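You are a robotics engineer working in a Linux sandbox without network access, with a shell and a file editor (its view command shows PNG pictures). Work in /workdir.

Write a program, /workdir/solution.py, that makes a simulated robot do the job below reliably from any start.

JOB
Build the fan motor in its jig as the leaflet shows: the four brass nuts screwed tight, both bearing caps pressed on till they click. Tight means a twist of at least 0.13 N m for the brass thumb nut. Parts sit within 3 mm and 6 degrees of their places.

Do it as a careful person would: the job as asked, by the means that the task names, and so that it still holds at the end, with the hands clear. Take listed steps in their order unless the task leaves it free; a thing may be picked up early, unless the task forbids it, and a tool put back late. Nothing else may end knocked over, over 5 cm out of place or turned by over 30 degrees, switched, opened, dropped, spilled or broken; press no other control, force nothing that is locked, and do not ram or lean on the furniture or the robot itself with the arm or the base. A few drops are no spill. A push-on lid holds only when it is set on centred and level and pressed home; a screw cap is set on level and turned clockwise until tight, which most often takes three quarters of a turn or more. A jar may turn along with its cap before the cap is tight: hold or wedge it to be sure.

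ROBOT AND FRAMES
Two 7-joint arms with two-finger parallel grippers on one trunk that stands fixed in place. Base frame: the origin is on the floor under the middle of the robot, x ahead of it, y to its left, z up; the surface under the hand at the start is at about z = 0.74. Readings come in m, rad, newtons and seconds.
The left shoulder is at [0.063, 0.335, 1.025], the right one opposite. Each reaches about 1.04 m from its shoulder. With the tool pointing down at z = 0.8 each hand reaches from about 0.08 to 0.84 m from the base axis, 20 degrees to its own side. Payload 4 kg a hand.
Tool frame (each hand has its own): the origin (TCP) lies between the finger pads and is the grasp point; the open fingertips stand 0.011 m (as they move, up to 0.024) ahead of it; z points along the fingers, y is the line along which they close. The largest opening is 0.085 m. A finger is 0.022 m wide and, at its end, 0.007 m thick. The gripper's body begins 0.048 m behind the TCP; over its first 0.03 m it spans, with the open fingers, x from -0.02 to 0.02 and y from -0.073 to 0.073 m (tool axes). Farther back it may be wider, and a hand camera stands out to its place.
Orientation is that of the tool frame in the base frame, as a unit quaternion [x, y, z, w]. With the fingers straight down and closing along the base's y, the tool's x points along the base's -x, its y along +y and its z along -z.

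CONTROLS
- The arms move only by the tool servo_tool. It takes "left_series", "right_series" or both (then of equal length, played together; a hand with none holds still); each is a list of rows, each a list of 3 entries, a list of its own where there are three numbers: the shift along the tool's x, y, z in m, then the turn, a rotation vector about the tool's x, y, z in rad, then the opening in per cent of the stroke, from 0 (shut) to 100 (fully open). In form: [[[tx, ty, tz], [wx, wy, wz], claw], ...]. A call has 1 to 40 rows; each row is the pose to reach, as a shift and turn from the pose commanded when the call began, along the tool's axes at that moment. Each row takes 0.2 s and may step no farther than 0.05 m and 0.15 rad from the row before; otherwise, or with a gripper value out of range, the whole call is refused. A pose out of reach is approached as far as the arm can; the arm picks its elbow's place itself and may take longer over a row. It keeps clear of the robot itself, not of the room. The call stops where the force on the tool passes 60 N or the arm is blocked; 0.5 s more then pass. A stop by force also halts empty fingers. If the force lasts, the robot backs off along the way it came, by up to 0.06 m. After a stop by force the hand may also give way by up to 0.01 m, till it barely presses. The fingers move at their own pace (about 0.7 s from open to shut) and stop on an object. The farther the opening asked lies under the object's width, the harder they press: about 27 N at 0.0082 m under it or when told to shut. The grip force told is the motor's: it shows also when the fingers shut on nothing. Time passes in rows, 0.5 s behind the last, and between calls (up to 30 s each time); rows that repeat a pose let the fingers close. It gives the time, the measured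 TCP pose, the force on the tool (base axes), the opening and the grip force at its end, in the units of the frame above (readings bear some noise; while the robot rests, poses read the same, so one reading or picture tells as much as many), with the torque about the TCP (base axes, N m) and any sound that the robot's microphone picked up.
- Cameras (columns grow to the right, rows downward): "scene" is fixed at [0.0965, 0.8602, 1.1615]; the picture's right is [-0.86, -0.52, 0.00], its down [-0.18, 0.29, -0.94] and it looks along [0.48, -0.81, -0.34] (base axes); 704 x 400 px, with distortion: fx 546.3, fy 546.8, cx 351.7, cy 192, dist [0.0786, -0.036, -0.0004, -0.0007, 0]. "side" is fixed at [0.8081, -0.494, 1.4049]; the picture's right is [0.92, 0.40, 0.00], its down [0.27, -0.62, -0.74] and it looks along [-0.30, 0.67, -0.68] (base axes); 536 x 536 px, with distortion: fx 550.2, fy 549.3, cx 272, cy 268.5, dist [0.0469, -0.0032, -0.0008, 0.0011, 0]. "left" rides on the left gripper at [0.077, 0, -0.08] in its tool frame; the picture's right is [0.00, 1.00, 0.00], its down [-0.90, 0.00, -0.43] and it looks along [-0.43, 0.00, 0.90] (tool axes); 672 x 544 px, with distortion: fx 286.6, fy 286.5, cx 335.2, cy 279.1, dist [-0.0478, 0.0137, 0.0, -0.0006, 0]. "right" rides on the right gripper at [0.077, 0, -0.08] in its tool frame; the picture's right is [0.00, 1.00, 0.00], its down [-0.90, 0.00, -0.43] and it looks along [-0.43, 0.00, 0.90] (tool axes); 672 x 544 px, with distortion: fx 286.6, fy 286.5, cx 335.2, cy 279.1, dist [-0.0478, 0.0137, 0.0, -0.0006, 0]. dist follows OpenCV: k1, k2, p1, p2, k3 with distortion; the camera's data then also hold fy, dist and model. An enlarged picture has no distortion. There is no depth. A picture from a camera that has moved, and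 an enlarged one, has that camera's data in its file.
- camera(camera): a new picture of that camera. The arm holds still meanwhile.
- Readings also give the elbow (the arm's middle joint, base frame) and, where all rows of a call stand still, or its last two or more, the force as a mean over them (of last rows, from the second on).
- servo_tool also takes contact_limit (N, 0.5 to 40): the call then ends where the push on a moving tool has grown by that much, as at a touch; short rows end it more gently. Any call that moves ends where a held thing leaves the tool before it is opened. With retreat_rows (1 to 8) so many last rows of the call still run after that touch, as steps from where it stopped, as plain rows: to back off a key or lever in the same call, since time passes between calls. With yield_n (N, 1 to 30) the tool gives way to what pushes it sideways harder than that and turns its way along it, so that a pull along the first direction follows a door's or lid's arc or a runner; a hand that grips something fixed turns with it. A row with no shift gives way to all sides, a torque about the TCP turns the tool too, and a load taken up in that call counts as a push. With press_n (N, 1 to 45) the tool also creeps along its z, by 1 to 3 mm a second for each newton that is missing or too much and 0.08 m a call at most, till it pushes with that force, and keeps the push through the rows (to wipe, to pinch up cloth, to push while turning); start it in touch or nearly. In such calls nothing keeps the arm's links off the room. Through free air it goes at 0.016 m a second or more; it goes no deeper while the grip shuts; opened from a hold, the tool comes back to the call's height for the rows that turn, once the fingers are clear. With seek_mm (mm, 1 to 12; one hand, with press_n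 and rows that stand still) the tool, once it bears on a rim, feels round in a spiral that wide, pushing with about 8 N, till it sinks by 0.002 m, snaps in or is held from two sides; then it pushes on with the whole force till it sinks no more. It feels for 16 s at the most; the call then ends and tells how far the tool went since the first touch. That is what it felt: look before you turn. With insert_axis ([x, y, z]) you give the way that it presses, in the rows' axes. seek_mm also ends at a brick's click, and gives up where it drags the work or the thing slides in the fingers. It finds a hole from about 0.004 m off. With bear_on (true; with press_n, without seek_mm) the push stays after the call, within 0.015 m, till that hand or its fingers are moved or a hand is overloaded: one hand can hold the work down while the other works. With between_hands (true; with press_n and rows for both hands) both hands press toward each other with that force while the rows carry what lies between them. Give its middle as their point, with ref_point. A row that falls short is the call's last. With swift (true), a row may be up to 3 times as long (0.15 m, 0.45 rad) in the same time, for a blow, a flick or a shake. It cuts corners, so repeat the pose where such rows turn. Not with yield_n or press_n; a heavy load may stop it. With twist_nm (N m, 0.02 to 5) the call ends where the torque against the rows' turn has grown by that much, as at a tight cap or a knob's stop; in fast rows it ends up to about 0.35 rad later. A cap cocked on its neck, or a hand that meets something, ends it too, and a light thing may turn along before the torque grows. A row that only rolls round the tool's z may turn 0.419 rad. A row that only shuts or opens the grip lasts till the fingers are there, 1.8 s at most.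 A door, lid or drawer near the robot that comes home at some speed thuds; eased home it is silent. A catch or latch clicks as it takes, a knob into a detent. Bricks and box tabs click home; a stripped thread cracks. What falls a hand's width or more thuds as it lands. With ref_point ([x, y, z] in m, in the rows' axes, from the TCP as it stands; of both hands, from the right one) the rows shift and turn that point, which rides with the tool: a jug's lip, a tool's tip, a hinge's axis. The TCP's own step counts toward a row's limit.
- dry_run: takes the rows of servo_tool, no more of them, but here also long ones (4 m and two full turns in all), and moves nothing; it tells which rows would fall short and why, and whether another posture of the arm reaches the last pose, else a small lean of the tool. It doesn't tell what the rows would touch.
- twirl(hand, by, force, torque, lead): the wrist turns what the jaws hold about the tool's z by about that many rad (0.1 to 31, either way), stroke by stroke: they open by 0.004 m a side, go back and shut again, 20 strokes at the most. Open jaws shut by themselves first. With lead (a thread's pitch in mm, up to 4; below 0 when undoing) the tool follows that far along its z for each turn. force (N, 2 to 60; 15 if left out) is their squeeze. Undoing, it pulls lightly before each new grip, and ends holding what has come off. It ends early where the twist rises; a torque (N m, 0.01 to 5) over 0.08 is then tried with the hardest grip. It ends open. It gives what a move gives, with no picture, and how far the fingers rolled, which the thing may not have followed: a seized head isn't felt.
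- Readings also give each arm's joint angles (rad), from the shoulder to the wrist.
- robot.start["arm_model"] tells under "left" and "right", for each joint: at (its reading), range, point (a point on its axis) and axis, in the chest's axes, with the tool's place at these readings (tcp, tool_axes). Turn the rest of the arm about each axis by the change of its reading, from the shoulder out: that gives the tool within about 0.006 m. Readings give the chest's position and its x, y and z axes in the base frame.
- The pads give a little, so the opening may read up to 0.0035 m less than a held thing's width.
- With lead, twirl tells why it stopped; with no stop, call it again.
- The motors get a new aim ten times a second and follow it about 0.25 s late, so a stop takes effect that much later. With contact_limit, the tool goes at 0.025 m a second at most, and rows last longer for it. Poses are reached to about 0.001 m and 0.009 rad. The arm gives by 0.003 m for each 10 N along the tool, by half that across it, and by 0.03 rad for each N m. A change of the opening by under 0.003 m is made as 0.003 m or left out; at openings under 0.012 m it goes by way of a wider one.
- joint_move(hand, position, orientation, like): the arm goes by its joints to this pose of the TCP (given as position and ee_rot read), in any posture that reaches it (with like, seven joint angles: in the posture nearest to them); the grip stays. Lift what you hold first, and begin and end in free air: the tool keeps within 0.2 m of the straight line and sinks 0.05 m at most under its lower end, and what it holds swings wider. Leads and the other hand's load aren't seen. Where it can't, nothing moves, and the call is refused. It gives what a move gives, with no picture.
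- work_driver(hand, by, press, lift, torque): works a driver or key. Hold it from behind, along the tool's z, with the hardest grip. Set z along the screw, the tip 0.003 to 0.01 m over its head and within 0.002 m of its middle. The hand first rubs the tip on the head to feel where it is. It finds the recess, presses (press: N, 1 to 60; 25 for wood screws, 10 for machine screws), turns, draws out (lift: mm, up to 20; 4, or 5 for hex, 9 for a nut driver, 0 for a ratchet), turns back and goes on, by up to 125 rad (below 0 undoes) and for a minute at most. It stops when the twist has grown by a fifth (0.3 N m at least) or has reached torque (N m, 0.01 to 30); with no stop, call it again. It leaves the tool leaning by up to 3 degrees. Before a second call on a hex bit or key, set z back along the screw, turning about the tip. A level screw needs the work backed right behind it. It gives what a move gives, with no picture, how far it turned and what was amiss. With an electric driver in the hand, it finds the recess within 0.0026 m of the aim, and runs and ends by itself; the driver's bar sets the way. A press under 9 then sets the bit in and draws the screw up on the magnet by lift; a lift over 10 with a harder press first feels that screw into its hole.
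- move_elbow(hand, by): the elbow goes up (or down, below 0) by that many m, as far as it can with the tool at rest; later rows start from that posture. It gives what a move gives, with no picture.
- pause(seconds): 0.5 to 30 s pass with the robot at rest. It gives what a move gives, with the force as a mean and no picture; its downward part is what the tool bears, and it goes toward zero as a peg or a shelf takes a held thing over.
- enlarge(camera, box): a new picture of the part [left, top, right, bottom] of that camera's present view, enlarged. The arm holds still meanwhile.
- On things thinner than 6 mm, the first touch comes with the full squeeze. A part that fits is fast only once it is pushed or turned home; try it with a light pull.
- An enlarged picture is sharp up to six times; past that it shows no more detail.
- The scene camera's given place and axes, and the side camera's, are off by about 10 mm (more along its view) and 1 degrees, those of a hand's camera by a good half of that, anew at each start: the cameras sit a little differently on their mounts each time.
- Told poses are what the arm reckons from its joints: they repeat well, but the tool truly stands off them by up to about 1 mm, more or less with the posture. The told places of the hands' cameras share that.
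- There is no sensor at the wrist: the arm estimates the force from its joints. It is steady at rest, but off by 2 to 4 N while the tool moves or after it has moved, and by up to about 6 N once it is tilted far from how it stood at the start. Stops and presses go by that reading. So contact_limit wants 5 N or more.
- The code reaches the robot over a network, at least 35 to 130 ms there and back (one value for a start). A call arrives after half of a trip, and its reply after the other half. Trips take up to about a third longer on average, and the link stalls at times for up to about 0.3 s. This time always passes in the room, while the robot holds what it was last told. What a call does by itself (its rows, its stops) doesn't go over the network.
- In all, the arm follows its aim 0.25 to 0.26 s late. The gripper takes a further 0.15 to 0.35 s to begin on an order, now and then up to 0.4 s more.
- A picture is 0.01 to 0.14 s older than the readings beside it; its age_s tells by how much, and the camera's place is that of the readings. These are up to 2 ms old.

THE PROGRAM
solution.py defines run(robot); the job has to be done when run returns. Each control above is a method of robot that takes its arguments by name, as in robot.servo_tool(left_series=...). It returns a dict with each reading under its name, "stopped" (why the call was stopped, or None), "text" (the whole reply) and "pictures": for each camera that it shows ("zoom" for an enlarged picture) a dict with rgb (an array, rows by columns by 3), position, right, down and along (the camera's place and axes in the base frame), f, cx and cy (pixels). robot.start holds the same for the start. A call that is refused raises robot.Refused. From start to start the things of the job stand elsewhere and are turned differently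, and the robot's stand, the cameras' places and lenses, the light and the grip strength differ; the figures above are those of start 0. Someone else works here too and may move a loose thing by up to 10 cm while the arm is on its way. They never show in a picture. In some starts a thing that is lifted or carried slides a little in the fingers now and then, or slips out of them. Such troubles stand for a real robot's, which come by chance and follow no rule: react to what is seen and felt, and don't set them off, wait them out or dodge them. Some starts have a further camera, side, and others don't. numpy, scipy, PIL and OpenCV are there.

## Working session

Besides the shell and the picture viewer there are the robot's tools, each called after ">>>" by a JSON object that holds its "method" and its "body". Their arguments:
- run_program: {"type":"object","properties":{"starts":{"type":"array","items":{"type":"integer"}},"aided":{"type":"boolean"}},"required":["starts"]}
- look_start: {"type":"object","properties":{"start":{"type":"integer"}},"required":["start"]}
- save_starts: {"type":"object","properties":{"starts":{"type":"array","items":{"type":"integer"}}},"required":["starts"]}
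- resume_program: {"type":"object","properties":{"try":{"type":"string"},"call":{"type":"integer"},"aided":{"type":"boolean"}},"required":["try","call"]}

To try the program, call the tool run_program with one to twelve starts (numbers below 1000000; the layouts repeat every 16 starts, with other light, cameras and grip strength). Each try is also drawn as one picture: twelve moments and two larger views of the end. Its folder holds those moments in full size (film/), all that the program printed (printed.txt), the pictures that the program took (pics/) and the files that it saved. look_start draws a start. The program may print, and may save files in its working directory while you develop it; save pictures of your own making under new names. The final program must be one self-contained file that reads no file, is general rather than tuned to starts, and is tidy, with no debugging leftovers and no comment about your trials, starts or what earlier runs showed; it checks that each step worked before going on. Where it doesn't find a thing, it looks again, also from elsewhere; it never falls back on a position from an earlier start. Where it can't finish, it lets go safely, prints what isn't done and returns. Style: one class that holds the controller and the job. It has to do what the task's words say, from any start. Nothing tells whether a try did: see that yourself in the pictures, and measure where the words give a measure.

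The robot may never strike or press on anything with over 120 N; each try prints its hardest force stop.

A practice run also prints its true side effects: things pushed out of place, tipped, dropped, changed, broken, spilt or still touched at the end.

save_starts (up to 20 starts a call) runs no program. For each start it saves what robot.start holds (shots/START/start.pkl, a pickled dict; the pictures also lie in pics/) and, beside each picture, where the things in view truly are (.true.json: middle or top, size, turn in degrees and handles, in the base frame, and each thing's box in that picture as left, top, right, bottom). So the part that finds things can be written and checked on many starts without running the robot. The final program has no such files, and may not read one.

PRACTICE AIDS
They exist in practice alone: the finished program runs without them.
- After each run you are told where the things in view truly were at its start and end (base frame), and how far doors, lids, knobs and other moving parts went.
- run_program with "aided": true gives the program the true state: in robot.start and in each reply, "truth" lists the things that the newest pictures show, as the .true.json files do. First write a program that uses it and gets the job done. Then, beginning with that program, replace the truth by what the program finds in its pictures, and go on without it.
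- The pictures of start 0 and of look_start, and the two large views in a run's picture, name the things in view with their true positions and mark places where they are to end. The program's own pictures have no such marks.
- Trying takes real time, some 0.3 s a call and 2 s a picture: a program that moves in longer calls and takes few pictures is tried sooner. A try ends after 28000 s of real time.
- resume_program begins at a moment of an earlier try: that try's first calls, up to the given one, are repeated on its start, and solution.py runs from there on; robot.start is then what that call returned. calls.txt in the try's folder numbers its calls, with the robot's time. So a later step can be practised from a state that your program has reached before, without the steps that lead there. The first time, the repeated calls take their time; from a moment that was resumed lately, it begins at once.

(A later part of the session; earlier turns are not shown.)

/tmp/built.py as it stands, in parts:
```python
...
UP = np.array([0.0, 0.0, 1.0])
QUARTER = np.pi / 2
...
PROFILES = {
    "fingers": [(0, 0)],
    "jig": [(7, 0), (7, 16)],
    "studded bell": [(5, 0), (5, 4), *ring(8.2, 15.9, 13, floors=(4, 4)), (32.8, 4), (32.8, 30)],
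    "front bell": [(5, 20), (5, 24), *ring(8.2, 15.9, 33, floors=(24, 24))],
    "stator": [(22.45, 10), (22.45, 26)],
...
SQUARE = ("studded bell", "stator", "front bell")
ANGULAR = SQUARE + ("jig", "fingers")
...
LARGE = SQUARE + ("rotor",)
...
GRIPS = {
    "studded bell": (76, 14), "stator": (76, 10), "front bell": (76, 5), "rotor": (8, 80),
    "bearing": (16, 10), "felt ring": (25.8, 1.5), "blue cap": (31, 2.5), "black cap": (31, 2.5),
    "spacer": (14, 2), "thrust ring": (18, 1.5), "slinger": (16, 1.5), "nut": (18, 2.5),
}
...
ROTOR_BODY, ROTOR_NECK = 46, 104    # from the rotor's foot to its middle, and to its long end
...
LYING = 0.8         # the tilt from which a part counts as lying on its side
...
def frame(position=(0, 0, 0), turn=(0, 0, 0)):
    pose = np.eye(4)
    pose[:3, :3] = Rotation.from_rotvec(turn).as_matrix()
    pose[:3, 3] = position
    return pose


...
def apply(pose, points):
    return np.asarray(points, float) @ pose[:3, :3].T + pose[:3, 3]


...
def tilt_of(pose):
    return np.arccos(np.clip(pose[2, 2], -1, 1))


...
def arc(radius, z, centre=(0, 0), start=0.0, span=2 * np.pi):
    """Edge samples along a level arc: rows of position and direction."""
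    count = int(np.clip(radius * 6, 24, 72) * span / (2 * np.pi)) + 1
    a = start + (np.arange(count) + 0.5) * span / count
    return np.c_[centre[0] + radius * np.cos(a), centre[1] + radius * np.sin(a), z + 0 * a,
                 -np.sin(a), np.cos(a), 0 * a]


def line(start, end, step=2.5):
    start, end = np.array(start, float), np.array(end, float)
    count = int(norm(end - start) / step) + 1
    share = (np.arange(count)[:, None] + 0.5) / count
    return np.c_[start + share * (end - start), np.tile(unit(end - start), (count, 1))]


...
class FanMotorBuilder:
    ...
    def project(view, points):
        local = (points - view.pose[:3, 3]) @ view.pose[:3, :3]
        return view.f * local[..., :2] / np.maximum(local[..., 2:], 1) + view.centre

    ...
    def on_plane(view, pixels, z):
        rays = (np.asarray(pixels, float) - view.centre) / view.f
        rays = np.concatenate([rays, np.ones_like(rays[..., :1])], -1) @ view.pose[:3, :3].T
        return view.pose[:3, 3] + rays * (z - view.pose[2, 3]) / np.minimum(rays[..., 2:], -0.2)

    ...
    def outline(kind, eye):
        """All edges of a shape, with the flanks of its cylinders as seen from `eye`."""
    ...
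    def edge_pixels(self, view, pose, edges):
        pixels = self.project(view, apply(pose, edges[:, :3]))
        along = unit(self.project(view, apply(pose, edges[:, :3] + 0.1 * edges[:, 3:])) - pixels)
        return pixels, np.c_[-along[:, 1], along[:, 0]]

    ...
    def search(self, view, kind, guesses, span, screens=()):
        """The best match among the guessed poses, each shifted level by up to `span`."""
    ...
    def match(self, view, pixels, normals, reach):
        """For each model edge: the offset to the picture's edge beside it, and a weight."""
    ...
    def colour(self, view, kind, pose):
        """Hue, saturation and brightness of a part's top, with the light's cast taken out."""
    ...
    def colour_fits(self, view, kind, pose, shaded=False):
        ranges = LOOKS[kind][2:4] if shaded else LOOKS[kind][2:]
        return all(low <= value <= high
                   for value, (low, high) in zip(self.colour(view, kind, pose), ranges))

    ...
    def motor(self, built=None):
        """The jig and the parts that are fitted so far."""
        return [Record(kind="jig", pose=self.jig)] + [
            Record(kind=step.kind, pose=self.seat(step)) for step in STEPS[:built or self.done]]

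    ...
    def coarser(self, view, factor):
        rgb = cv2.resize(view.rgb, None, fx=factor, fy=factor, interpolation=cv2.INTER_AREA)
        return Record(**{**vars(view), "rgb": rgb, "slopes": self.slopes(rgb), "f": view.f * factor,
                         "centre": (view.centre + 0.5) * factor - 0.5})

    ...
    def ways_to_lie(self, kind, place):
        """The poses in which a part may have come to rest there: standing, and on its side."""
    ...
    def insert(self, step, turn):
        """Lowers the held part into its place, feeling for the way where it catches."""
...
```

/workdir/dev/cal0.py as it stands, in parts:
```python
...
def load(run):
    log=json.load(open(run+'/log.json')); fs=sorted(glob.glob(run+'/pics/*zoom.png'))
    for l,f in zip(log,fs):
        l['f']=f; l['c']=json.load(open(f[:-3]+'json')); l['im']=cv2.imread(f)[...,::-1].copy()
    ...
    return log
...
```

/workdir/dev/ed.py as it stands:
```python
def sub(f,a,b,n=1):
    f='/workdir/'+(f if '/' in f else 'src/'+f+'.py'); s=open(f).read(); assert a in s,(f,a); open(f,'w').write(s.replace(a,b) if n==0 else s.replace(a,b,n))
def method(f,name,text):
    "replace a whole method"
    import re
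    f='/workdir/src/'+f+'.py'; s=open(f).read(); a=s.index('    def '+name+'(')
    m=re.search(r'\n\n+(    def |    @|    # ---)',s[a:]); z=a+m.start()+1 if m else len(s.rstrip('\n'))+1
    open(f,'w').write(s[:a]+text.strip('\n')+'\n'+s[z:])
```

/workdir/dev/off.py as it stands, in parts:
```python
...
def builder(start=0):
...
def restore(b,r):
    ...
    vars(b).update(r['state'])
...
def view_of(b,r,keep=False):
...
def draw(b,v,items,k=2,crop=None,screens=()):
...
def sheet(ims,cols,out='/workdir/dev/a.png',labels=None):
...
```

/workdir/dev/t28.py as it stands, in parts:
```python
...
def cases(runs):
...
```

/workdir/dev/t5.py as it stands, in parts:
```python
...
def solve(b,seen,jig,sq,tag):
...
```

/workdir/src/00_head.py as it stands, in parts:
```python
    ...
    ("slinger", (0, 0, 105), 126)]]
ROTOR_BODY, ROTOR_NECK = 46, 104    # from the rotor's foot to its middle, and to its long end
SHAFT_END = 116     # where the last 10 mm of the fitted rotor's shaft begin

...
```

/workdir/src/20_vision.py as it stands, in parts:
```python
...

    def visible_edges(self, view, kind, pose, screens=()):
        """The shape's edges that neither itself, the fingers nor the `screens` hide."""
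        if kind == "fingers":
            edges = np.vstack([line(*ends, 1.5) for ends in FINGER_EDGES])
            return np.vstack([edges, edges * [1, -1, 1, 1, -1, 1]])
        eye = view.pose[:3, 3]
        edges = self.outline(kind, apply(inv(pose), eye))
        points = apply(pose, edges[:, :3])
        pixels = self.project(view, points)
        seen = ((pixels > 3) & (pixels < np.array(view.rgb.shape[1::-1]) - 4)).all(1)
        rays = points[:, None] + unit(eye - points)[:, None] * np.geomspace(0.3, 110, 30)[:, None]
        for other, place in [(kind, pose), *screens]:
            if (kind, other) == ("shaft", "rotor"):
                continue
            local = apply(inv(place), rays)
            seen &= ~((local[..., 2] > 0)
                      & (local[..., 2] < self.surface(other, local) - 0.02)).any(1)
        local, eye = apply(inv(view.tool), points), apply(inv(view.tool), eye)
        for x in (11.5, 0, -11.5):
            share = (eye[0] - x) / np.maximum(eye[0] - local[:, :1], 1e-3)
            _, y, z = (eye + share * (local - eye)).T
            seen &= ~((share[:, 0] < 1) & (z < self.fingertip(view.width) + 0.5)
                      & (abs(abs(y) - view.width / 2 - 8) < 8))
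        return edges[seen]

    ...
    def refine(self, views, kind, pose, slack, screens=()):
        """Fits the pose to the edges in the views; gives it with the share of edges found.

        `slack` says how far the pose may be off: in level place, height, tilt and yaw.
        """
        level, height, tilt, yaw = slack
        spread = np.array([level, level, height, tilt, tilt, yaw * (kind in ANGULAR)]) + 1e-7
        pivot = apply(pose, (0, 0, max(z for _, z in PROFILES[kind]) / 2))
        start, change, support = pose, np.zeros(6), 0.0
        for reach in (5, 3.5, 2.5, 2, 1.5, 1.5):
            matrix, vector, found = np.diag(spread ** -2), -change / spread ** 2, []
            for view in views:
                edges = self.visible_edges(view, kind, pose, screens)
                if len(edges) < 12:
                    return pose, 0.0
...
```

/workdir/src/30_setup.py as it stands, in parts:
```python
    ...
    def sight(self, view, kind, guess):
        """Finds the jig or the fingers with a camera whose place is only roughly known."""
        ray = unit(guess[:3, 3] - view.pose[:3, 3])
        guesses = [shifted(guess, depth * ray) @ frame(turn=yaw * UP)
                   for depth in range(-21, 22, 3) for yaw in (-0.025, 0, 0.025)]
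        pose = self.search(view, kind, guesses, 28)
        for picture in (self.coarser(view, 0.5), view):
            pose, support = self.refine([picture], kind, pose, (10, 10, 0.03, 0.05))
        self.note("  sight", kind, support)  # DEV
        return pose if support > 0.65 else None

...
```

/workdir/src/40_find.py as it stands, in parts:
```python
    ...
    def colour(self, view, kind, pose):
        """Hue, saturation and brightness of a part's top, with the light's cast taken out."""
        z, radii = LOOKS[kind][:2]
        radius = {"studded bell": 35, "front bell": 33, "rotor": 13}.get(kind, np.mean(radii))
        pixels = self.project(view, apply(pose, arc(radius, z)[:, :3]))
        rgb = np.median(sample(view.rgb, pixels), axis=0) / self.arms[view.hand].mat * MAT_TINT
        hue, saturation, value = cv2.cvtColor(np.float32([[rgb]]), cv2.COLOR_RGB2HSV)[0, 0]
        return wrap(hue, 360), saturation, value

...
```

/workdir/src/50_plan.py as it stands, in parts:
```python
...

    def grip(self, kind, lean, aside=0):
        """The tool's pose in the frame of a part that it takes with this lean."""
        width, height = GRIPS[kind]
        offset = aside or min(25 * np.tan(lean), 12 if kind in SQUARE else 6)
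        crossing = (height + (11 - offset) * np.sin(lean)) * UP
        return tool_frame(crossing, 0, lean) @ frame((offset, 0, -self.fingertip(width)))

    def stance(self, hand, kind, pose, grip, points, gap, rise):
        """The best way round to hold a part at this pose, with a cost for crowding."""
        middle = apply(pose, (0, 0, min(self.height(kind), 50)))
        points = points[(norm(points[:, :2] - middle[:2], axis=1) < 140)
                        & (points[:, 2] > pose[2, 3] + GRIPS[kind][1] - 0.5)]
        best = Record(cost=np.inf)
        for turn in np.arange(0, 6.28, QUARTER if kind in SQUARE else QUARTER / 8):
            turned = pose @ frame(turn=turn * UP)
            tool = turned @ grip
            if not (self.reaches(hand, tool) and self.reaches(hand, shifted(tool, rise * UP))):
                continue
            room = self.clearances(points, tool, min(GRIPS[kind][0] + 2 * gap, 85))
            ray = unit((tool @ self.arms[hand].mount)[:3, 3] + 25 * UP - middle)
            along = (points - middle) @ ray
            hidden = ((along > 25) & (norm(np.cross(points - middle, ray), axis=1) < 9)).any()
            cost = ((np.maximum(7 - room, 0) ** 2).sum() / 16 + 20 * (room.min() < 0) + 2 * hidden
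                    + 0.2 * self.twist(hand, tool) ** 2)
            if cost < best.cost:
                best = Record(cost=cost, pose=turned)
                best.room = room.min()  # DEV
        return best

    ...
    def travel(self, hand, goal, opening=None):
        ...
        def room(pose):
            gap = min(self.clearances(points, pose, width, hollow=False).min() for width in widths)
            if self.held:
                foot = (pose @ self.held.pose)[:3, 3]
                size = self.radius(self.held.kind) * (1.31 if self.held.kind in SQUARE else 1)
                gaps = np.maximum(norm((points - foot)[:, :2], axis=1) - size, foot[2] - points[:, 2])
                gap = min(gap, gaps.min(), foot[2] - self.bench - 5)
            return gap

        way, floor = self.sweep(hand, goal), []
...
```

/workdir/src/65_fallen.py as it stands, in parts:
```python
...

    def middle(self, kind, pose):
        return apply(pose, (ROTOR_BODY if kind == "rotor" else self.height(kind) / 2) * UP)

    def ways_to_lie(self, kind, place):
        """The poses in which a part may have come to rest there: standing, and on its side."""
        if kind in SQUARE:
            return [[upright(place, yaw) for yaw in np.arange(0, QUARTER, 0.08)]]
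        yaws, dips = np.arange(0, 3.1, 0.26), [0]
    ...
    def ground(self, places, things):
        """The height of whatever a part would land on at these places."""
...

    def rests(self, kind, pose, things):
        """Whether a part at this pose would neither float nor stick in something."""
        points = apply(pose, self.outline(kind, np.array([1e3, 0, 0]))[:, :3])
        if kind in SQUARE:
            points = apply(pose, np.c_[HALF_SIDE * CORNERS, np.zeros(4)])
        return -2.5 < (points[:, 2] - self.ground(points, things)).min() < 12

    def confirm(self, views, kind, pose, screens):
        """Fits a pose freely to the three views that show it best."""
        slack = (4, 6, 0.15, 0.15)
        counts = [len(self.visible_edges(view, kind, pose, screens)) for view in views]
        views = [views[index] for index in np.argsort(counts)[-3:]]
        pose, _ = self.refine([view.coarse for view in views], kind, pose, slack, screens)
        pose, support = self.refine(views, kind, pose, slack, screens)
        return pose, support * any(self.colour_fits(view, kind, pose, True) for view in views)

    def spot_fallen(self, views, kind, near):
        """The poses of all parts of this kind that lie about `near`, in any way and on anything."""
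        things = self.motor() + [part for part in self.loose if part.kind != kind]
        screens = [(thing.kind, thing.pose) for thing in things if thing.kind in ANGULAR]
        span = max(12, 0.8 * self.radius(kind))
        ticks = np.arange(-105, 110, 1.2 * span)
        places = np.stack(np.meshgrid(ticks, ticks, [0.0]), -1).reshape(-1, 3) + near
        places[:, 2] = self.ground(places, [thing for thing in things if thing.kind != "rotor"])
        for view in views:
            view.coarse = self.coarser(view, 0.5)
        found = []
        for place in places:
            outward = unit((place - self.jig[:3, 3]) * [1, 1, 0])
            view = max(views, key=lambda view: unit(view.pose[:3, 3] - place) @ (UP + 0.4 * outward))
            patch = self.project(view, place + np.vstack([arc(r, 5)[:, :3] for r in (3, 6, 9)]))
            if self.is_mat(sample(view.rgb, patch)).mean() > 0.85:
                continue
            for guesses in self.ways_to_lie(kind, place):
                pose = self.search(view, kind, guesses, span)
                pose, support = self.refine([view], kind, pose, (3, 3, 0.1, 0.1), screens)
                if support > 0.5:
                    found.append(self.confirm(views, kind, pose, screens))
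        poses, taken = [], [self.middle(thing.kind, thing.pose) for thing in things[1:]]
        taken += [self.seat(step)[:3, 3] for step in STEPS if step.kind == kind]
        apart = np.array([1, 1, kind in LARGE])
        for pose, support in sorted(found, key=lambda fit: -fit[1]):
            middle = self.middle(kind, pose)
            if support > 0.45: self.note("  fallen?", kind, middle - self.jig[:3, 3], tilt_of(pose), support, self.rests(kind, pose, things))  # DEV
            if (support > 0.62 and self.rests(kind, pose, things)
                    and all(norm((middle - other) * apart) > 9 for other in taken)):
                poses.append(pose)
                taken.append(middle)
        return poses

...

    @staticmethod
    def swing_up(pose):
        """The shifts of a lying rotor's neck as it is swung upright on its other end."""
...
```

View /workdir/dev/a.png

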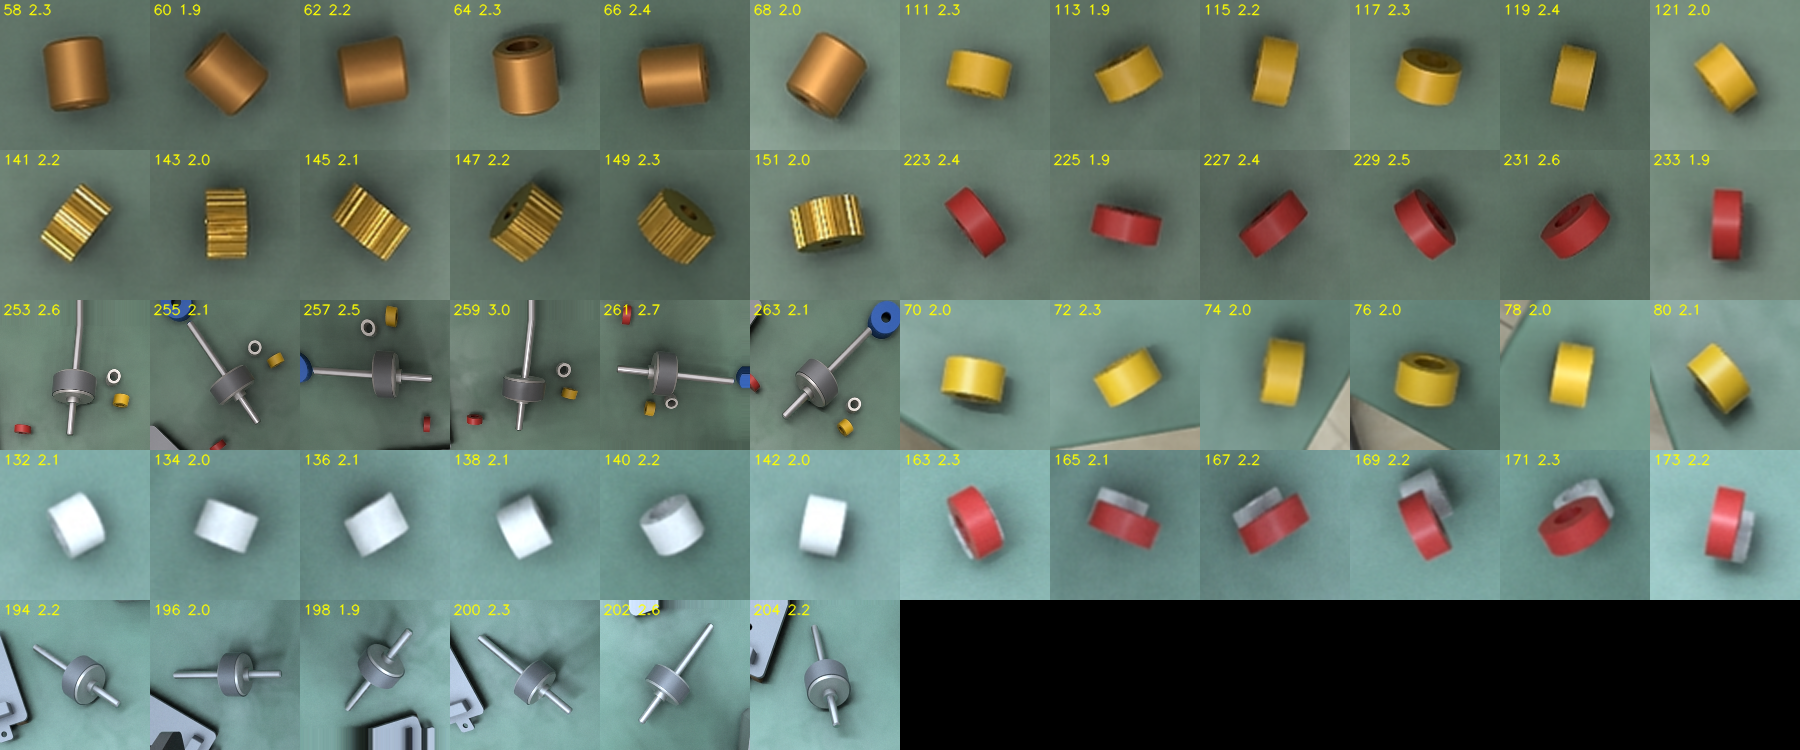

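```bash
cd /workdir; cat > /tmp/e.py <<'E'
import sys; sys.path.insert(0,'/workdir/dev')
from ed import *
sub('20_vision','''    def visible_edges(self, view, kind, pose, screens=()):
''','''    def drums(self, kind):
        """A round part as plain cylinders, each with its radius, foot and top."""
        return ROTOR_DRUMS if kind == "rotor" else [(self.radius(kind), 0, self.height(kind))]

    def silhouette(self, kind, eye):
        """The edges that set a lying part off against its background."""
        facing, edges = np.arctan2(eye[1], eye[0]), []
        for radius, foot, top in self.drums(kind):
            for z, shown in ((foot, eye[2] < foot), (top, eye[2] > top)):
                edges.append(arc(radius, z, start=facing + np.pi * shown - 1.1, span=2.2))
            for a in (facing - QUARTER, facing + QUARTER):
                xy = radius * np.cos(a), radius * np.sin(a)
                edges.append(line((*xy, foot + 1), (*xy, top - 1), (top - foot) / 16))
        return np.vstack(edges)

    def visible_edges(self, view, kind, pose, screens=()):
''')
sub('20_vision','''        eye = view.pose[:3, 3]
        edges = self.outline(kind, apply(inv(pose), eye))
''','''        eye = view.pose[:3, 3]
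        if tilt_of(pose) > LYING:
            edges = self.silhouette(kind, apply(inv(pose), eye))
        else:
            edges, screens = self.outline(kind, apply(inv(pose), eye)), [(kind, pose), *screens]
''')
sub('20_vision','''        for other, place in [(kind, pose), *screens]:
''','''        for other, place in screens:
''')
sub('20_vision','yaw * (kind in ANGULAR)','yaw')
sub('00_head','''ROTOR_BODY, ROTOR_NECK = 46, 104    # from the rotor's foot to its middle, and to its long end
''','''ROTOR_DRUMS = [(21.85, 38, 54), (4, 0, 35), (4, 57, 118)]
''')
sub('40_find','''        pixels = self.project(view, apply(pose, arc(radius, z)[:, :3]))
''','''        if tilt_of(pose) > LYING:
            radius, z = 4, np.mean(self.drums(kind)[0][1:])
        pixels = self.project(view, apply(pose, arc(radius, z)[:, :3]))
''')
sub('50_plan','pose[2, 3] + GRIPS[kind][1] - 0.5)]','pose[2, 3] + min(GRIPS[kind][1], 14) - 0.5)]')
sub('50_plan','''                foot = (pose @ self.held.pose)[:3, 3]
                size = self.radius(self.held.kind) * (1.31 if self.held.kind in SQUARE else 1)
                gaps = np.maximum(norm((points - foot)[:, :2], axis=1) - size, foot[2] - points[:, 2])
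                gap = min(gap, gaps.min(), foot[2] - self.bench - 5)
            return gap
''','''                gap = min(gap, self.headroom(points, self.held.kind, pose @ self.held.pose))
            return gap
''')
sub('50_plan','''    def grip(self, kind, lean, aside=0):
''','''    def headroom(self, points, kind, pose):
        """How far a carried part keeps from the points and from the bench."""
        size = self.radius(kind) * (1.31 if kind in SQUARE else 1)
        lows = apply(pose, np.outer((0, 0.4, 1), self.height(kind) * UP))[:, None]
        lows[..., 2] -= size * np.sin(tilt_of(pose))
        gaps = np.maximum(norm((points - lows)[..., :2], axis=2) - size, (lows - points)[..., 2])
        return min(gaps.min(), lows[..., 2].min() - self.bench - 5)

    def grip(self, kind, lean, aside=0):
''')
s=open('/workdir/src/65_fallen.py').read()
s=s[:s.index('    @staticmethod\n    def swing_up')]
open('/workdir/src/65_fallen.py','w').write(s)
method('65_fallen','middle','''
    def middle(self, kind, pose):
        return apply(pose, np.mean(self.drums(kind)[0][1:]) * UP)

    def rims(self, kind):
        return np.vstack([arc(r, z)[:, :3] for r, *ends in self.drums(kind) for z in ends])
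''')
method('65_fallen','rests','''
    def rests(self, kind, pose, things):
        """Whether a part at this pose would neither float nor stick in something."""
        points = apply(pose, self.rims(kind) * [0.7, 0.7, 1])
        return -3 < np.percentile(points[:, 2] - self.ground(points, things), 10) < 20
''')
method('65_fallen','confirm','''
    def confirm(self, views, kind, pose, screens):
        """The share of a part's edges that is found in the three views that show it best."""
        supports = [0.0] * 3
        for view in views:
            whole, shown = (len(self.visible_edges(view, kind, pose, by)) for by in ((), screens))
            fit = self.search(view, kind, [pose], 5, screens)
            fit, support = self.refine(view, kind, fit, (2, 1, 0.03, 0.1), screens)
            if shown > 0.6 * whole and self.colour_fits(view, kind, fit, shaded=True):
                supports.append(support)
        return np.mean(sorted(supports)[-3:])
''')
sub('65_fallen','''        for view in views:
            view.coarse = self.coarser(view, 0.5)
''','')
sub('65_fallen','''                pose, support = self.refine([view], kind, pose, (3, 3, 0.1, 0.1), screens)
                if support > 0.5:
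                    found.append(self.confirm(views, kind, pose, screens))
''','''                pose, support = self.refine(view, kind, pose, slack, screens)
                if support > 0.5 and self.rests(kind, pose, things):
                    support = self.confirm(views, kind, pose, screens)
                    found.append((pose, support - 0.15 * (tilt_of(pose) > LYING)))
''')
sub('65_fallen','''        found = []
''','''        slack, found = (3, 3, 0.1, 0.1) if kind in LARGE else (3, 0.3, 0.02, 0.2), []
''')
sub('65_fallen','''tilt_of(pose), support, self.rests(kind, pose, things))  # DEV
            if (support > 0.62 and self.rests(kind, pose, things)
                    and all(norm((middle - other) * apart) > 9 for other in taken)):
''','''tilt_of(pose), support)  # DEV
            if support > 0.62 and all(norm((middle - other) * apart) > 9 for other in taken):
''')
method('20_vision','refine','''
    def refine(self, view, kind, pose, slack, screens=()):
        """Fits the pose to the edges in the view; gives it with the share of edges found.

        `slack` says how far the pose may be off: in level place, height, tilt and yaw.
        """
        level, height, tilt, yaw = slack
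        firmness = (np.array([level, level, height, tilt, tilt, yaw]) + 1e-7) ** -2
        pivot = apply(pose, (0, 0, max(z for _, z in PROFILES[kind]) / 2))
        start, change, support = pose, np.zeros(6), 0.0
        for reach in (5, 3.5, 2.5, 2, 1.5, 1.5):
            edges = self.visible_edges(view, kind, pose, screens)
            if len(edges) < 12:
                return pose, 0.0
            pixels, normals = self.edge_pixels(view, pose, edges)
            offset, weight = self.match(view, pixels, normals, reach)
            support = np.mean((weight > 0) & (abs(offset) < 1.2))
            points = apply(pose, edges[:, :3])
            motions = [*np.eye(3), *(np.cross(axis, points - pivot) for axis in np.eye(3))]
            slope = np.array([((self.project(view, points + 1e-3 * motion) - pixels)
                               * normals).sum(1) * 1e3 for motion in motions])
            weighted = slope * 0.3 * weight / (1 + (2.5 * offset / reach) ** 2)
            change = change + np.linalg.solve(weighted @ slope.T + np.diag(firmness),
                                              weighted @ offset - firmness * change)
            pose = frame(pivot + change[:3], change[3:]) @ frame(-pivot) @ start
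        return pose, support
''')
import glob
for f in glob.glob('/workdir/src/*.py'):
    t=open(f).read(); open(f,'w').write(t.replace('refine([view],','refine(view,').replace('refine([picture],','refine(picture,'))
E
python3 /tmp/e.py; cat > dev/t29.py <<'E'
import sys,time; sys.path.insert(0,'dev')
from t28 import *
C=cases(sys.argv[1:]); b=builder(0); N=pickle.load(open('/tmp/newcal.pkl','rb'))
for c in C[:14]:
    kind=c['kind']; r=c['rs'][-1]; restore(b,r); h=r['args']['camera']
    if (c['run'],h) in N: b.arms[h].correction=N[c['run'],h][0]
    views=[view_of(b,x,keep=True) for x in c['rs']]
    near=np.mean([b.on_plane(v,[336,272],b.bench+16) for v in views],0)
    ts=[((1e3*np.array(t['centre'])-b.jig[:3,3]).round().tolist(),t['tilt']) for t in c['truth'] if kind.split()[0] in t['name'] and 'cap' not in t['name'] and norm(1e3*np.array(t['centre'])-near)<150]
    print('==',c['run'],r['n'],kind,ts); t=time.time(); L=[]; b.note=lambda *a:L.append(a)
    P=b.spot_fallen(views,kind,near)
    print('   ',{(*np.rint(a[2]).astype(int).tolist(),round(float(a[3]),1)):round(float(a[4]),2) for a in L},len(P),round(time.time()-t))
E
python3 dev/t29.py runs/026_* & python3 dev/t29.py runs/022_start{22,27,29,40,30} > /tmp/o2; wait; cat /tmp/o2
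```

```text
== runs/026_start26 68 bearing [([6.0, 249.0, 7.0], 90)]
    {(6, 248, 8, 1.6): 0.75, (-27, 171, 17, 0.0): 0.56} 1 7
== runs/026_start26 93 bearing [([-89.0, 133.0, 7.0], 0)]
    {(-89, 132, 8, 0.0): 0.73} 1 12
== runs/026_start26 121 slinger [([1.0, 250.0, 7.0], 90)]
    {(0, 249, 8, 1.6): 0.84} 1 6
== runs/026_start26 151 nut [([-22.0, 206.0, 8.0], 90)]
    {(-22, 205, 9, 1.6): 0.82, (-21, 205, 5, 0.0): 0.48} 1 8
== runs/026_start26 175 nut [([-30.0, 180.0, 4.0], 0)]
    {(-30, 179, 5, 0.0): 0.92, (0, 250, 9, 1.6): 0.54, (0, 248, 9, 1.6): 0.46} 1 9
== runs/026_start26 203 spacer [([25.0, 255.0, 4.0], 0)]
    {(25, 255, 5, 0.0): 0.96, (25, 255, 7, 1.6): 0.46} 1 6
== runs/026_start26 233 thrust ring [([-48.0, 308.0, 8.0], 90)]
    {(-48, 307, 9, 1.6): 0.85} 1 11
== runs/026_start26 263 rotor [([25.0, 297.0, 21.0], 90)]
    {} 0 94
== runs/026_start39 80 slinger [([-220.0, 37.0, 9.0], 90)]
    {(-222, 36, 8, 1.6): 0.83} 1 27
== runs/026_start39 110 nut [([-227.0, 5.0, 6.0], 180)]
    {(-229, 3, 5, 0.0): 0.93, (-97, 77, 9, 1.6): 0.51, (-250, -52, 9, 1.6): 0.49, (-245, 49, 9, 1.6): 0.49, (-246, 51, 9, 1.6): 0.47, (-246, -36, 9, 1.6): 0.46} 1 25
== runs/026_start39 142 spacer [([-73.0, 268.0, 7.0], 90)]
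    {(-73, 268, 7, 1.6): 0.85, (-74, 268, 7, 1.6): 0.85} 1 6
== runs/026_start39 173 thrust ring [([-75.0, 270.0, 22.0], 90)]
    {(-72, 268, 9, 1.6): 0.85, (-77, 264, 9, 1.6): 0.84} 1 7
== runs/026_start39 204 rotor [([-30.0, 326.0, 20.0], 106)]
    {} 0 66
== runs/022_start22 118 felt ring [([-143.0, 20.0, 4.0], 0)]
    {(-144, 20, 4, 0.0): 0.96, (-244, 105, 13, 1.6): 0.56, (-242, -63, 13, 1.6): 0.49, (-243, 90, 13, 1.6): 0.49, (-244, -30, 13, 1.6): 0.48, (-243, 83, 13, 1.6): 0.47, (-243, 79, 13, 1.6): 0.47, (-244, -49, 13, 1.6): 0.46, (-244, -40, 13, 1.6): 0.46} 1 16
== runs/022_start22 152 felt ring [([27.0, 91.0, 4.0], 0), ([-143.0, 20.0, 4.0], 0)]
    {(-144, 20, 4, 0.0): 0.96, (26, 91, 4, 0.0): 0.93, (-50, -6, 40, 1.6): 0.57, (-50, -1, 40, 1.6): 0.57, (-50, 5, 40, 1.6): 0.53} 2 25
== runs/022_start22 296 front bell [([95.0, -82.0, 15.0], 0)]
    {(96, -84, 17, 0.0): 0.96} 1 9
== runs/022_start27 140 stator [([96.0, 221.0, 19.0], 0)]
    {(96, 220, 18, 0.0): 0.94} 1 4
== runs/022_start29 106 felt ring [([-8.0, -248.0, 3.0], 0)]
    {(-9, -249, 4, 0.0): 0.92, (-61, -410, 13, 1.6): 0.47} 1 22
== runs/022_start29 213 spacer [([-12.0, 141.0, 4.0], 0)]
    {(-11, 140, 5, 0.0): 0.95, (-10, 140, 5, 0.0): 0.95, (-10, 141, 7, 1.6): 0.48, (-10, 140, 7, 1.6): 0.47} 1 4
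== runs/022_start40 156 stator [([-21.0, 224.0, 18.0], 0)]
    {(-21, 224, 18, 0.0): 0.97} 1 4
== runs/022_start30 139 felt ring [([1.0, 1.0, 36.0], 17)]
    {(1, 0, 33, 0.0): 0.86, (-5, -47, 40, 1.6): 0.64, (1, -47, 40, 1.6): 0.63, (-47, 1, 40, 1.6): 0.55, (-48, -5, 40, 1.6): 0.54, (-47, -5, 40, 1.6): 0.54, (47, 5, 40, 1.6): 0.53, (47, -4, 40, 1.6): 0.52, (-6, 47, 40, 1.6): 0.49, (-17, -63, 29, 1.6): 0.46} 1 28
== runs/022_start30 182 felt ring [([0.0, 1.0, 32.0], 0)]
    {(0, 1, 33, 0.0): 0.91, (-1, 2, 41, 0.0): 0.83, (59, 7, 29, 1.6): 0.6, (-44, -6, 40, 1.6): 0.57, (121, -45, 14, 0.0): 0.53, (-41, 7, 59, 1.6): 0.45} 0 28
== runs/022_start30 214 felt ring [([0.0, 1.0, 32.0], 0)]
    {(47, 3, 40, 1.6): 0.56, (47, -4, 40, 1.6): 0.53, (58, -15, 29, 1.6): 0.5, (58, 1, 29, 1.6): 0.48, (-3, -63, 29, 1.6): 0.48, (12, -64, 29, 1.6): 0.47, (-100, 39, 13, 1.6): 0.46, (58, -1, 29, 1.6): 0.46, (58, 4, 29, 1.6): 0.45} 0 36
== runs/022_start30 247 felt ring [([0.0, 1.0, 32.0], 0)]
    {(0, 1, 33, 0.0): 0.92, (0, 1, 41, 0.0): 0.8, (-4, -47, 40, 1.6): 0.68, (6, -47, 40, 1.6): 0.67, (58, 2, 29, 1.6): 0.55, (-59, 117, 39, 1.6): 0.53, (58, -5, 29, 1.6): 0.52, (59, -5, 40, 1.6): 0.52, (47, 5, 40, 1.6): 0.49, (5, -34, 59, 1.6): 0.47, (-13, -63, 29, 1.6): 0.45, (18, -63, 29, 1.6): 0.45, (26, 53, 29, 1.6): 0.45} 2 33
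== runs/022_start30 281 felt ring [([0.0, 1.0, 32.0], 0)]
    {(0, 1, 33, 0.0): 0.93, (3, -47, 40, 1.6): 0.68, (-4, -47, 40, 1.5): 0.67, (-34, 1, 40, 1.6): 0.6, (-5, 47, 40, 1.6): 0.57, (-46, -5, 40, 1.6): 0.57, (59, 2, 29, 1.6): 0.55, (59, -6, 29, 1.6): 0.54, (7, 44, 40, 1.6): 0.52, (47, -2, 40, 1.6): 0.49, (47, -4, 40, 1.6): 0.48, (47, 5, 40, 1.6): 0.48, (-18, -33, 59, 1.6): 0.46} 1 32
== runs/022_start30 318 felt ring [([0.0, 1.0, 33.0], 0)]
    {(0, 1, 33, 0.0): 0.92, (3, 2, 41, 0.0): 0.78} 0 28
```

```bash
cd /workdir; cat > dev/t30.py <<'E'
import sys,time; sys.path.insert(0,'dev')
from t28 import *
C=[c for c in cases(glob.glob('runs/026*')) if c['kind']=='rotor']; b=builder(0); ims=[]
for c in C:
    views=[view_of(b,x) for x in c['rs']]; t=[t for t in c['truth'] if 'rotor' in t['name']][0]
    p=1e3*np.array(t['centre']); p[2]=b.bench
    for v in views[1:4]:
        pose=b.search(v,'rotor',b.ways_to_lie('rotor',p)[1],17.5); pose,s=b.refine(v,'rotor',pose,(3,3,.1,.1))
        print(pose[:3,3],tilt_of(pose),s,b.rests('rotor',pose,b.motor()),b.colour(v,'rotor',pose),b.confirm(views,'rotor',pose,[])); ims.append(draw(b,v,[('rotor',pose)],crop=500))
sheet(ims,3)
E
python3 dev/t30.py
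```

```text
[498.67 280.09 760.58] 1.548130925734744 0.5989010989010989 True (np.float32(162.47049), np.float32(0.062108126), np.float32(0.7848136)) 0.6053280053280053
[499.26 284.29 762.06] 1.5429187578511945 0.510989010989011 True (np.float32(162.8122), np.float32(0.07675701), np.float32(0.7838199)) 0.5915639915639915
[495.68 285.87 773.26] 1.8376869085786143 0.7485380116959064 True (np.float32(160.45453), np.float32(0.08557896), np.float32(0.8358004)) 0.6116644063099798
[604.48 173.15 776.44] 1.873008537833623 0.6208791208791209 True (np.float32(94.84473), np.float32(0.06063638), np.float32(1.0379032)) 0.7142857142857143
[604.5  173.22 776.24] 1.8678601899355607 0.6813186813186813 True (np.float32(120.73236), np.float32(0.08405269), np.float32(0.80574596)) 0.7142857142857143
[603.93 172.22 777.75] 1.8712488713784636 0.7472527472527473 True (np.float32(156.86578), np.float32(0.07803991), np.float32(0.8697644)) 0.6996336996336997
```

View /workdir/dev/a.png

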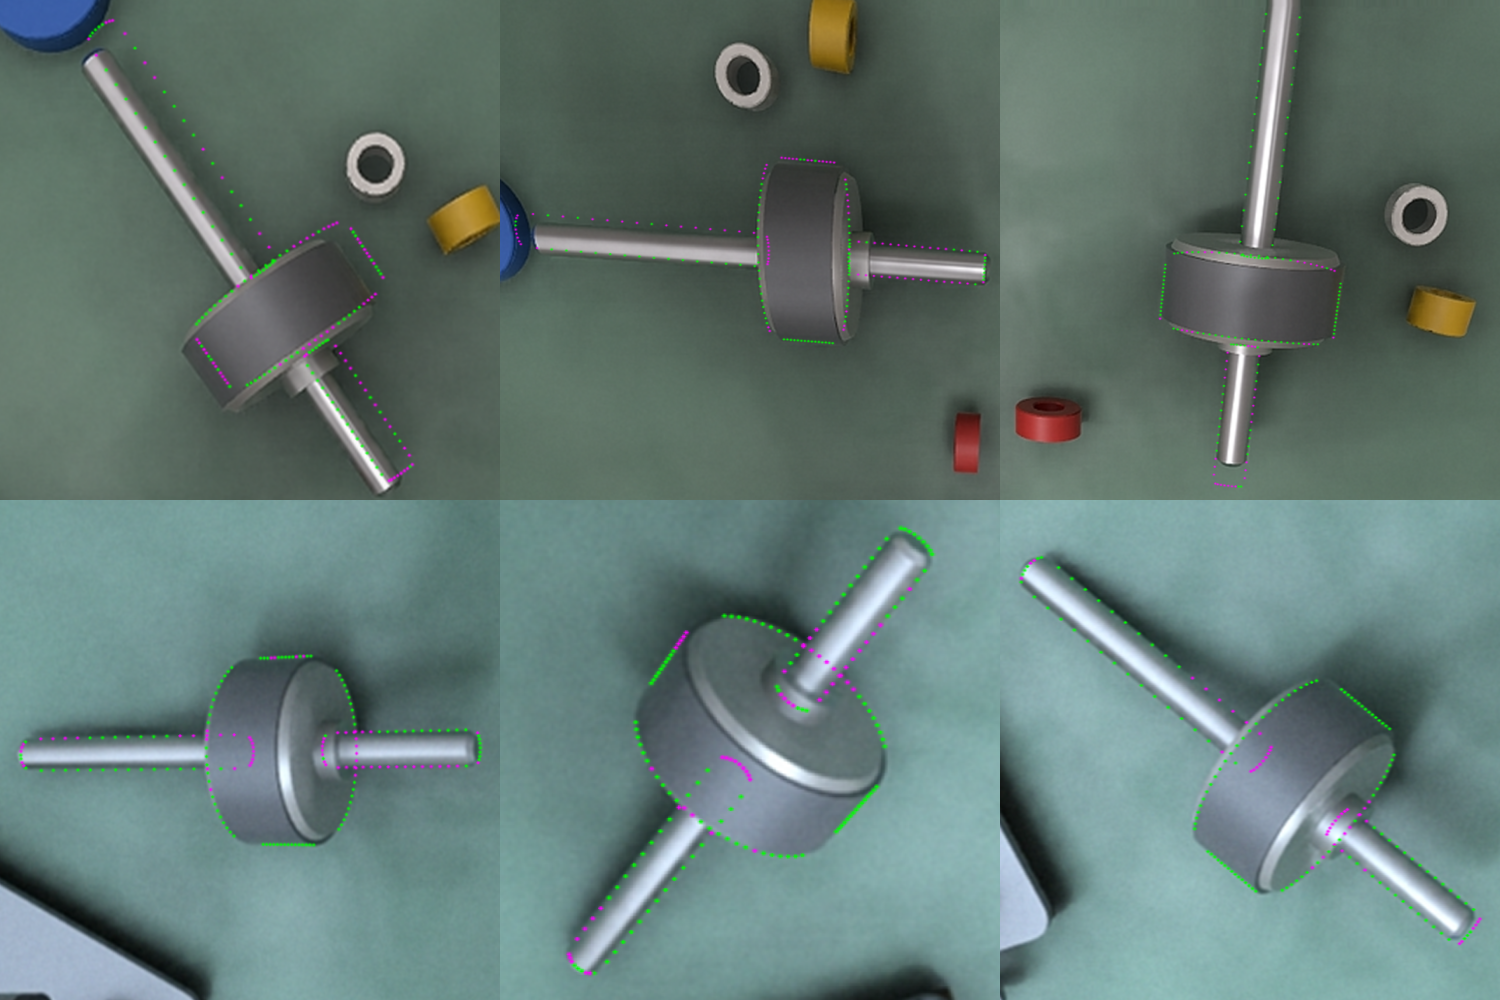

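```bash
cd /workdir; cat src/65_fallen.py; ls runs | tail -4; ls /tmp/*.pkl
```

```text
    # ------------------------------------------------------------------ fallen parts

    def middle(self, kind, pose):
        return apply(pose, np.mean(self.drums(kind)[0][1:]) * UP)

    def rims(self, kind):
        return np.vstack([arc(r, z)[:, :3] for r, *ends in self.drums(kind) for z in ends])

    def ways_to_lie(self, kind, place):
        """The poses in which a part may have come to rest there: standing, and on its side."""
        if kind in SQUARE:
            return [[upright(place, yaw) for yaw in np.arange(0, QUARTER, 0.08)]]
        yaws, dips = np.arange(0, 3.1, 0.26), [0]
        if kind == "rotor":
            yaws, dips = np.arange(0, 6.28, 0.09), [0, 0.27, -0.44]
        to_foot = frame(-self.middle(kind, np.eye(4)))
        return [[upright(place)],
                [upright(place + self.radius(kind) * UP, yaw) @ frame(turn=(0, QUARTER + dip, 0))
                 @ to_foot for yaw, dip in product(yaws, dips)]]

    def ground(self, places, things):
        """The height of whatever a part would land on at these places."""
        return np.max([np.full(len(places), self.bench)] + [
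            thing.pose[2, 3] + self.surface(thing.kind, apply(inv(thing.pose), places))
            for thing in things], axis=0)

    def rests(self, kind, pose, things):
        """Whether a part at this pose would neither float nor stick in something."""
        points = apply(pose, self.rims(kind) * [0.7, 0.7, 1])
        return -3 < np.percentile(points[:, 2] - self.ground(points, things), 10) < 20

    def confirm(self, views, kind, pose, screens):
        """The share of a part's edges that is found in the three views that show it best."""
        supports = [0.0] * 3
        for view in views:
            whole, shown = (len(self.visible_edges(view, kind, pose, by)) for by in ((), screens))
            fit = self.search(view, kind, [pose], 5, screens)
            fit, support = self.refine(view, kind, fit, (2, 1, 0.03, 0.1), screens)
            if shown > 0.6 * whole and self.colour_fits(view, kind, fit, shaded=True):
                supports.append(support)
        return np.mean(sorted(supports)[-3:])

    def spot_fallen(self, views, kind, near):
        """The poses of all parts of this kind that lie about `near`, in any way and on anything."""
        things = self.motor() + [part for part in self.loose if part.kind != kind]
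        screens = [(thing.kind, thing.pose) for thing in things if thing.kind in ANGULAR]
        span = max(12, 0.8 * self.radius(kind))
        ticks = np.arange(-105, 110, 1.2 * span)
        places = np.stack(np.meshgrid(ticks, ticks, [0.0]), -1).reshape(-1, 3) + near
        places[:, 2] = self.ground(places, [thing for thing in things if thing.kind != "rotor"])
        slack, found = (3, 3, 0.1, 0.1) if kind in LARGE else (3, 0.3, 0.02, 0.2), []
        for place in places:
            outward = unit((place - self.jig[:3, 3]) * [1, 1, 0])
            view = max(views, key=lambda view: unit(view.pose[:3, 3] - place) @ (UP + 0.4 * outward))
            patch = self.project(view, place + np.vstack([arc(r, 5)[:, :3] for r in (3, 6, 9)]))
            if self.is_mat(sample(view.rgb, patch)).mean() > 0.85:
                continue
            for guesses in self.ways_to_lie(kind, place):
                pose = self.search(view, kind, guesses, span)
                pose, support = self.refine(view, kind, pose, slack, screens)
                if support > 0.5 and self.rests(kind, pose, things):
                    support = self.confirm(views, kind, pose, screens)
                    found.append((pose, support - 0.15 * (tilt_of(pose) > LYING)))
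        poses, taken = [], [self.middle(thing.kind, thing.pose) for thing in things[1:]]
        taken += [self.seat(step)[:3, 3] for step in STEPS if step.kind == kind]
        apart = np.array([1, 1, kind in LARGE])
        for pose, support in sorted(found, key=lambda fit: -fit[1]):
            middle = self.middle(kind, pose)
            if support > 0.45: self.note("  fallen?", kind, middle - self.jig[:3, 3], tilt_of(pose), support)  # DEV
            if support > 0.62 and all(norm((middle - other) * apart) > 9 for other in taken):
                poses.append(pose)
                taken.append(middle)
        return poses

    def find_fallen(self, kind, near):
        """Looks closely at a place where a part went astray."""
        near = np.r_[near[:2], self.bench + 16]
        self.engage("left" if near[1] > 0 else "right")
        views = self.circle(self.hand, near + np.c_[80 * CORNERS, np.zeros(4)], 165)
        poses = self.spot_fallen(views, kind, near)
        for pose in poses[:self.needed(kind)][::-1]:
            if tilt_of(pose) < (0.04 if kind in SQUARE else 0.15):
                pose = upright(pose[:3, 3], yaw_of(pose))
                pose = at_height(pose, self.bench) if pose[2, 3] < self.bench + 4 else pose
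            self.note("FOUND", kind, pose[:3, 3], pose[:3, 2])  # DEV
            self.forget(kind, pose)
            self.loose.insert(0, Record(kind=kind, pose=pose))

    def forget(self, kind, pose):
        self.loose = [part for part in self.loose
                      if part.kind != kind or norm((part.pose - pose)[:2, 3]) > 14]

    def plan_lying(self, part):
        """Chooses how to take a part that lies on its side.

        A ring is taken across its axis with the hand leaning one way, to be leant the other way
        afterward. Where there is no room for that, it is first moved, held by its faces.
        """
        kind, radius, axis = part.kind, self.radius(part.kind), part.pose[:3, 2]
        points, best = self.obstacles(part), Record(cost=np.inf)
        if kind == "rotor":
            corner = apply(part.pose, ROTOR_NECK * UP)
            corner[2] = max(corner[2] - 12, self.bench + 1)
            ends = [self.swing_up(part.pose)[index] for index in (3, 6, -1)]
            ways = [(0, lean, lean, 11 - 14 * abs(lean)) for lean in (0, 0.15, -0.2, 0.3, 0.5)]
        else:
            corner, ends = self.middle(kind, part.pose) + (1 - radius) * UP, [40 * UP]
            ways = [(0, 0.65, -0.6, 6.5), (0, -0.6, 0.65, 6.5), (0, -0.4, 0.85, 8)] + [
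                (QUARTER, lean, lean, ahead) for lean in (0, 0.2, 0.4) for ahead in (6, 11, 15)]
        for (turn, lean, after, ahead), flip, hand in product(ways, (0, np.pi), HANDS):
            heading, side = np.arctan2(axis[1], axis[0]) + turn + flip, 1 if lean >= 0 else -1
            width = self.height(kind) if turn else GRIPS[kind][0]
            tool = (tool_frame(apply(upright(corner, heading), (-side * ahead, 0, 0)), heading, lean)
                    @ frame((11 * side, 0, -self.fingertip(width))))
            poses = [tool] + [shifted(tool, end) for end in ends]
            if all(self.reaches(hand, pose) for pose in poses):
                room = min(self.clearances(points, pose, width + 2 * GAP).min() for pose in poses)
                cost = (max(7 - room, 0) + 20 * (room < 0) + 5 * turn + 3 * abs(max(lean, after))
                        + 0.2 * self.twist(hand, tool) ** 2)
                if cost < best.cost:
                    best = Record(cost=cost, part=part, hand=hand, lean=lean, after=after,
                                  grip=inv(part.pose) @ tool, width=width, pose=part.pose)
                    best.room = room  # DEV
        if best.cost == np.inf:
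            raise RuntimeError(f"the fallen {kind} is out of reach")
        return best

    def turn_over(self, part):
        """Takes a ring that lies on its side and puts it on a free spot, turned onto its face."""
        plan = self.plan_lying(part)
        self.take(plan)
        self.lift()
        held, tip = self.held, self.fingertip(plan.width)
        tool = tool_frame((0, 0, 0), 0, plan.after)
        rims = np.vstack([arc(self.radius(part.kind), z) for z in (0, self.height(part.kind))])
        points = apply(tool, np.r_[apply(held.pose, rims[:, :3]), [(11, 0, tip), (-11, 0, tip)]])
        foot = np.r_[points[:-2, :2].mean(0), points[:, 2].min() - 1]
        spot = self.best_turn(self.free_spot("rotor"), 30, shifted(tool, -foot))
        self.set_down(spot @ shifted(tool, -foot) @ held.pose)
        self.loose.pop(0)
        self.find_fallen(part.kind, spot[:3, 3])

024_start26
025_start26
026_start26
026_start39
/tmp/cal.pkl
/tmp/kin.pkl
/tmp/newcal.pkl
/tmp/obs.pkl
/tmp/sb.pkl
```

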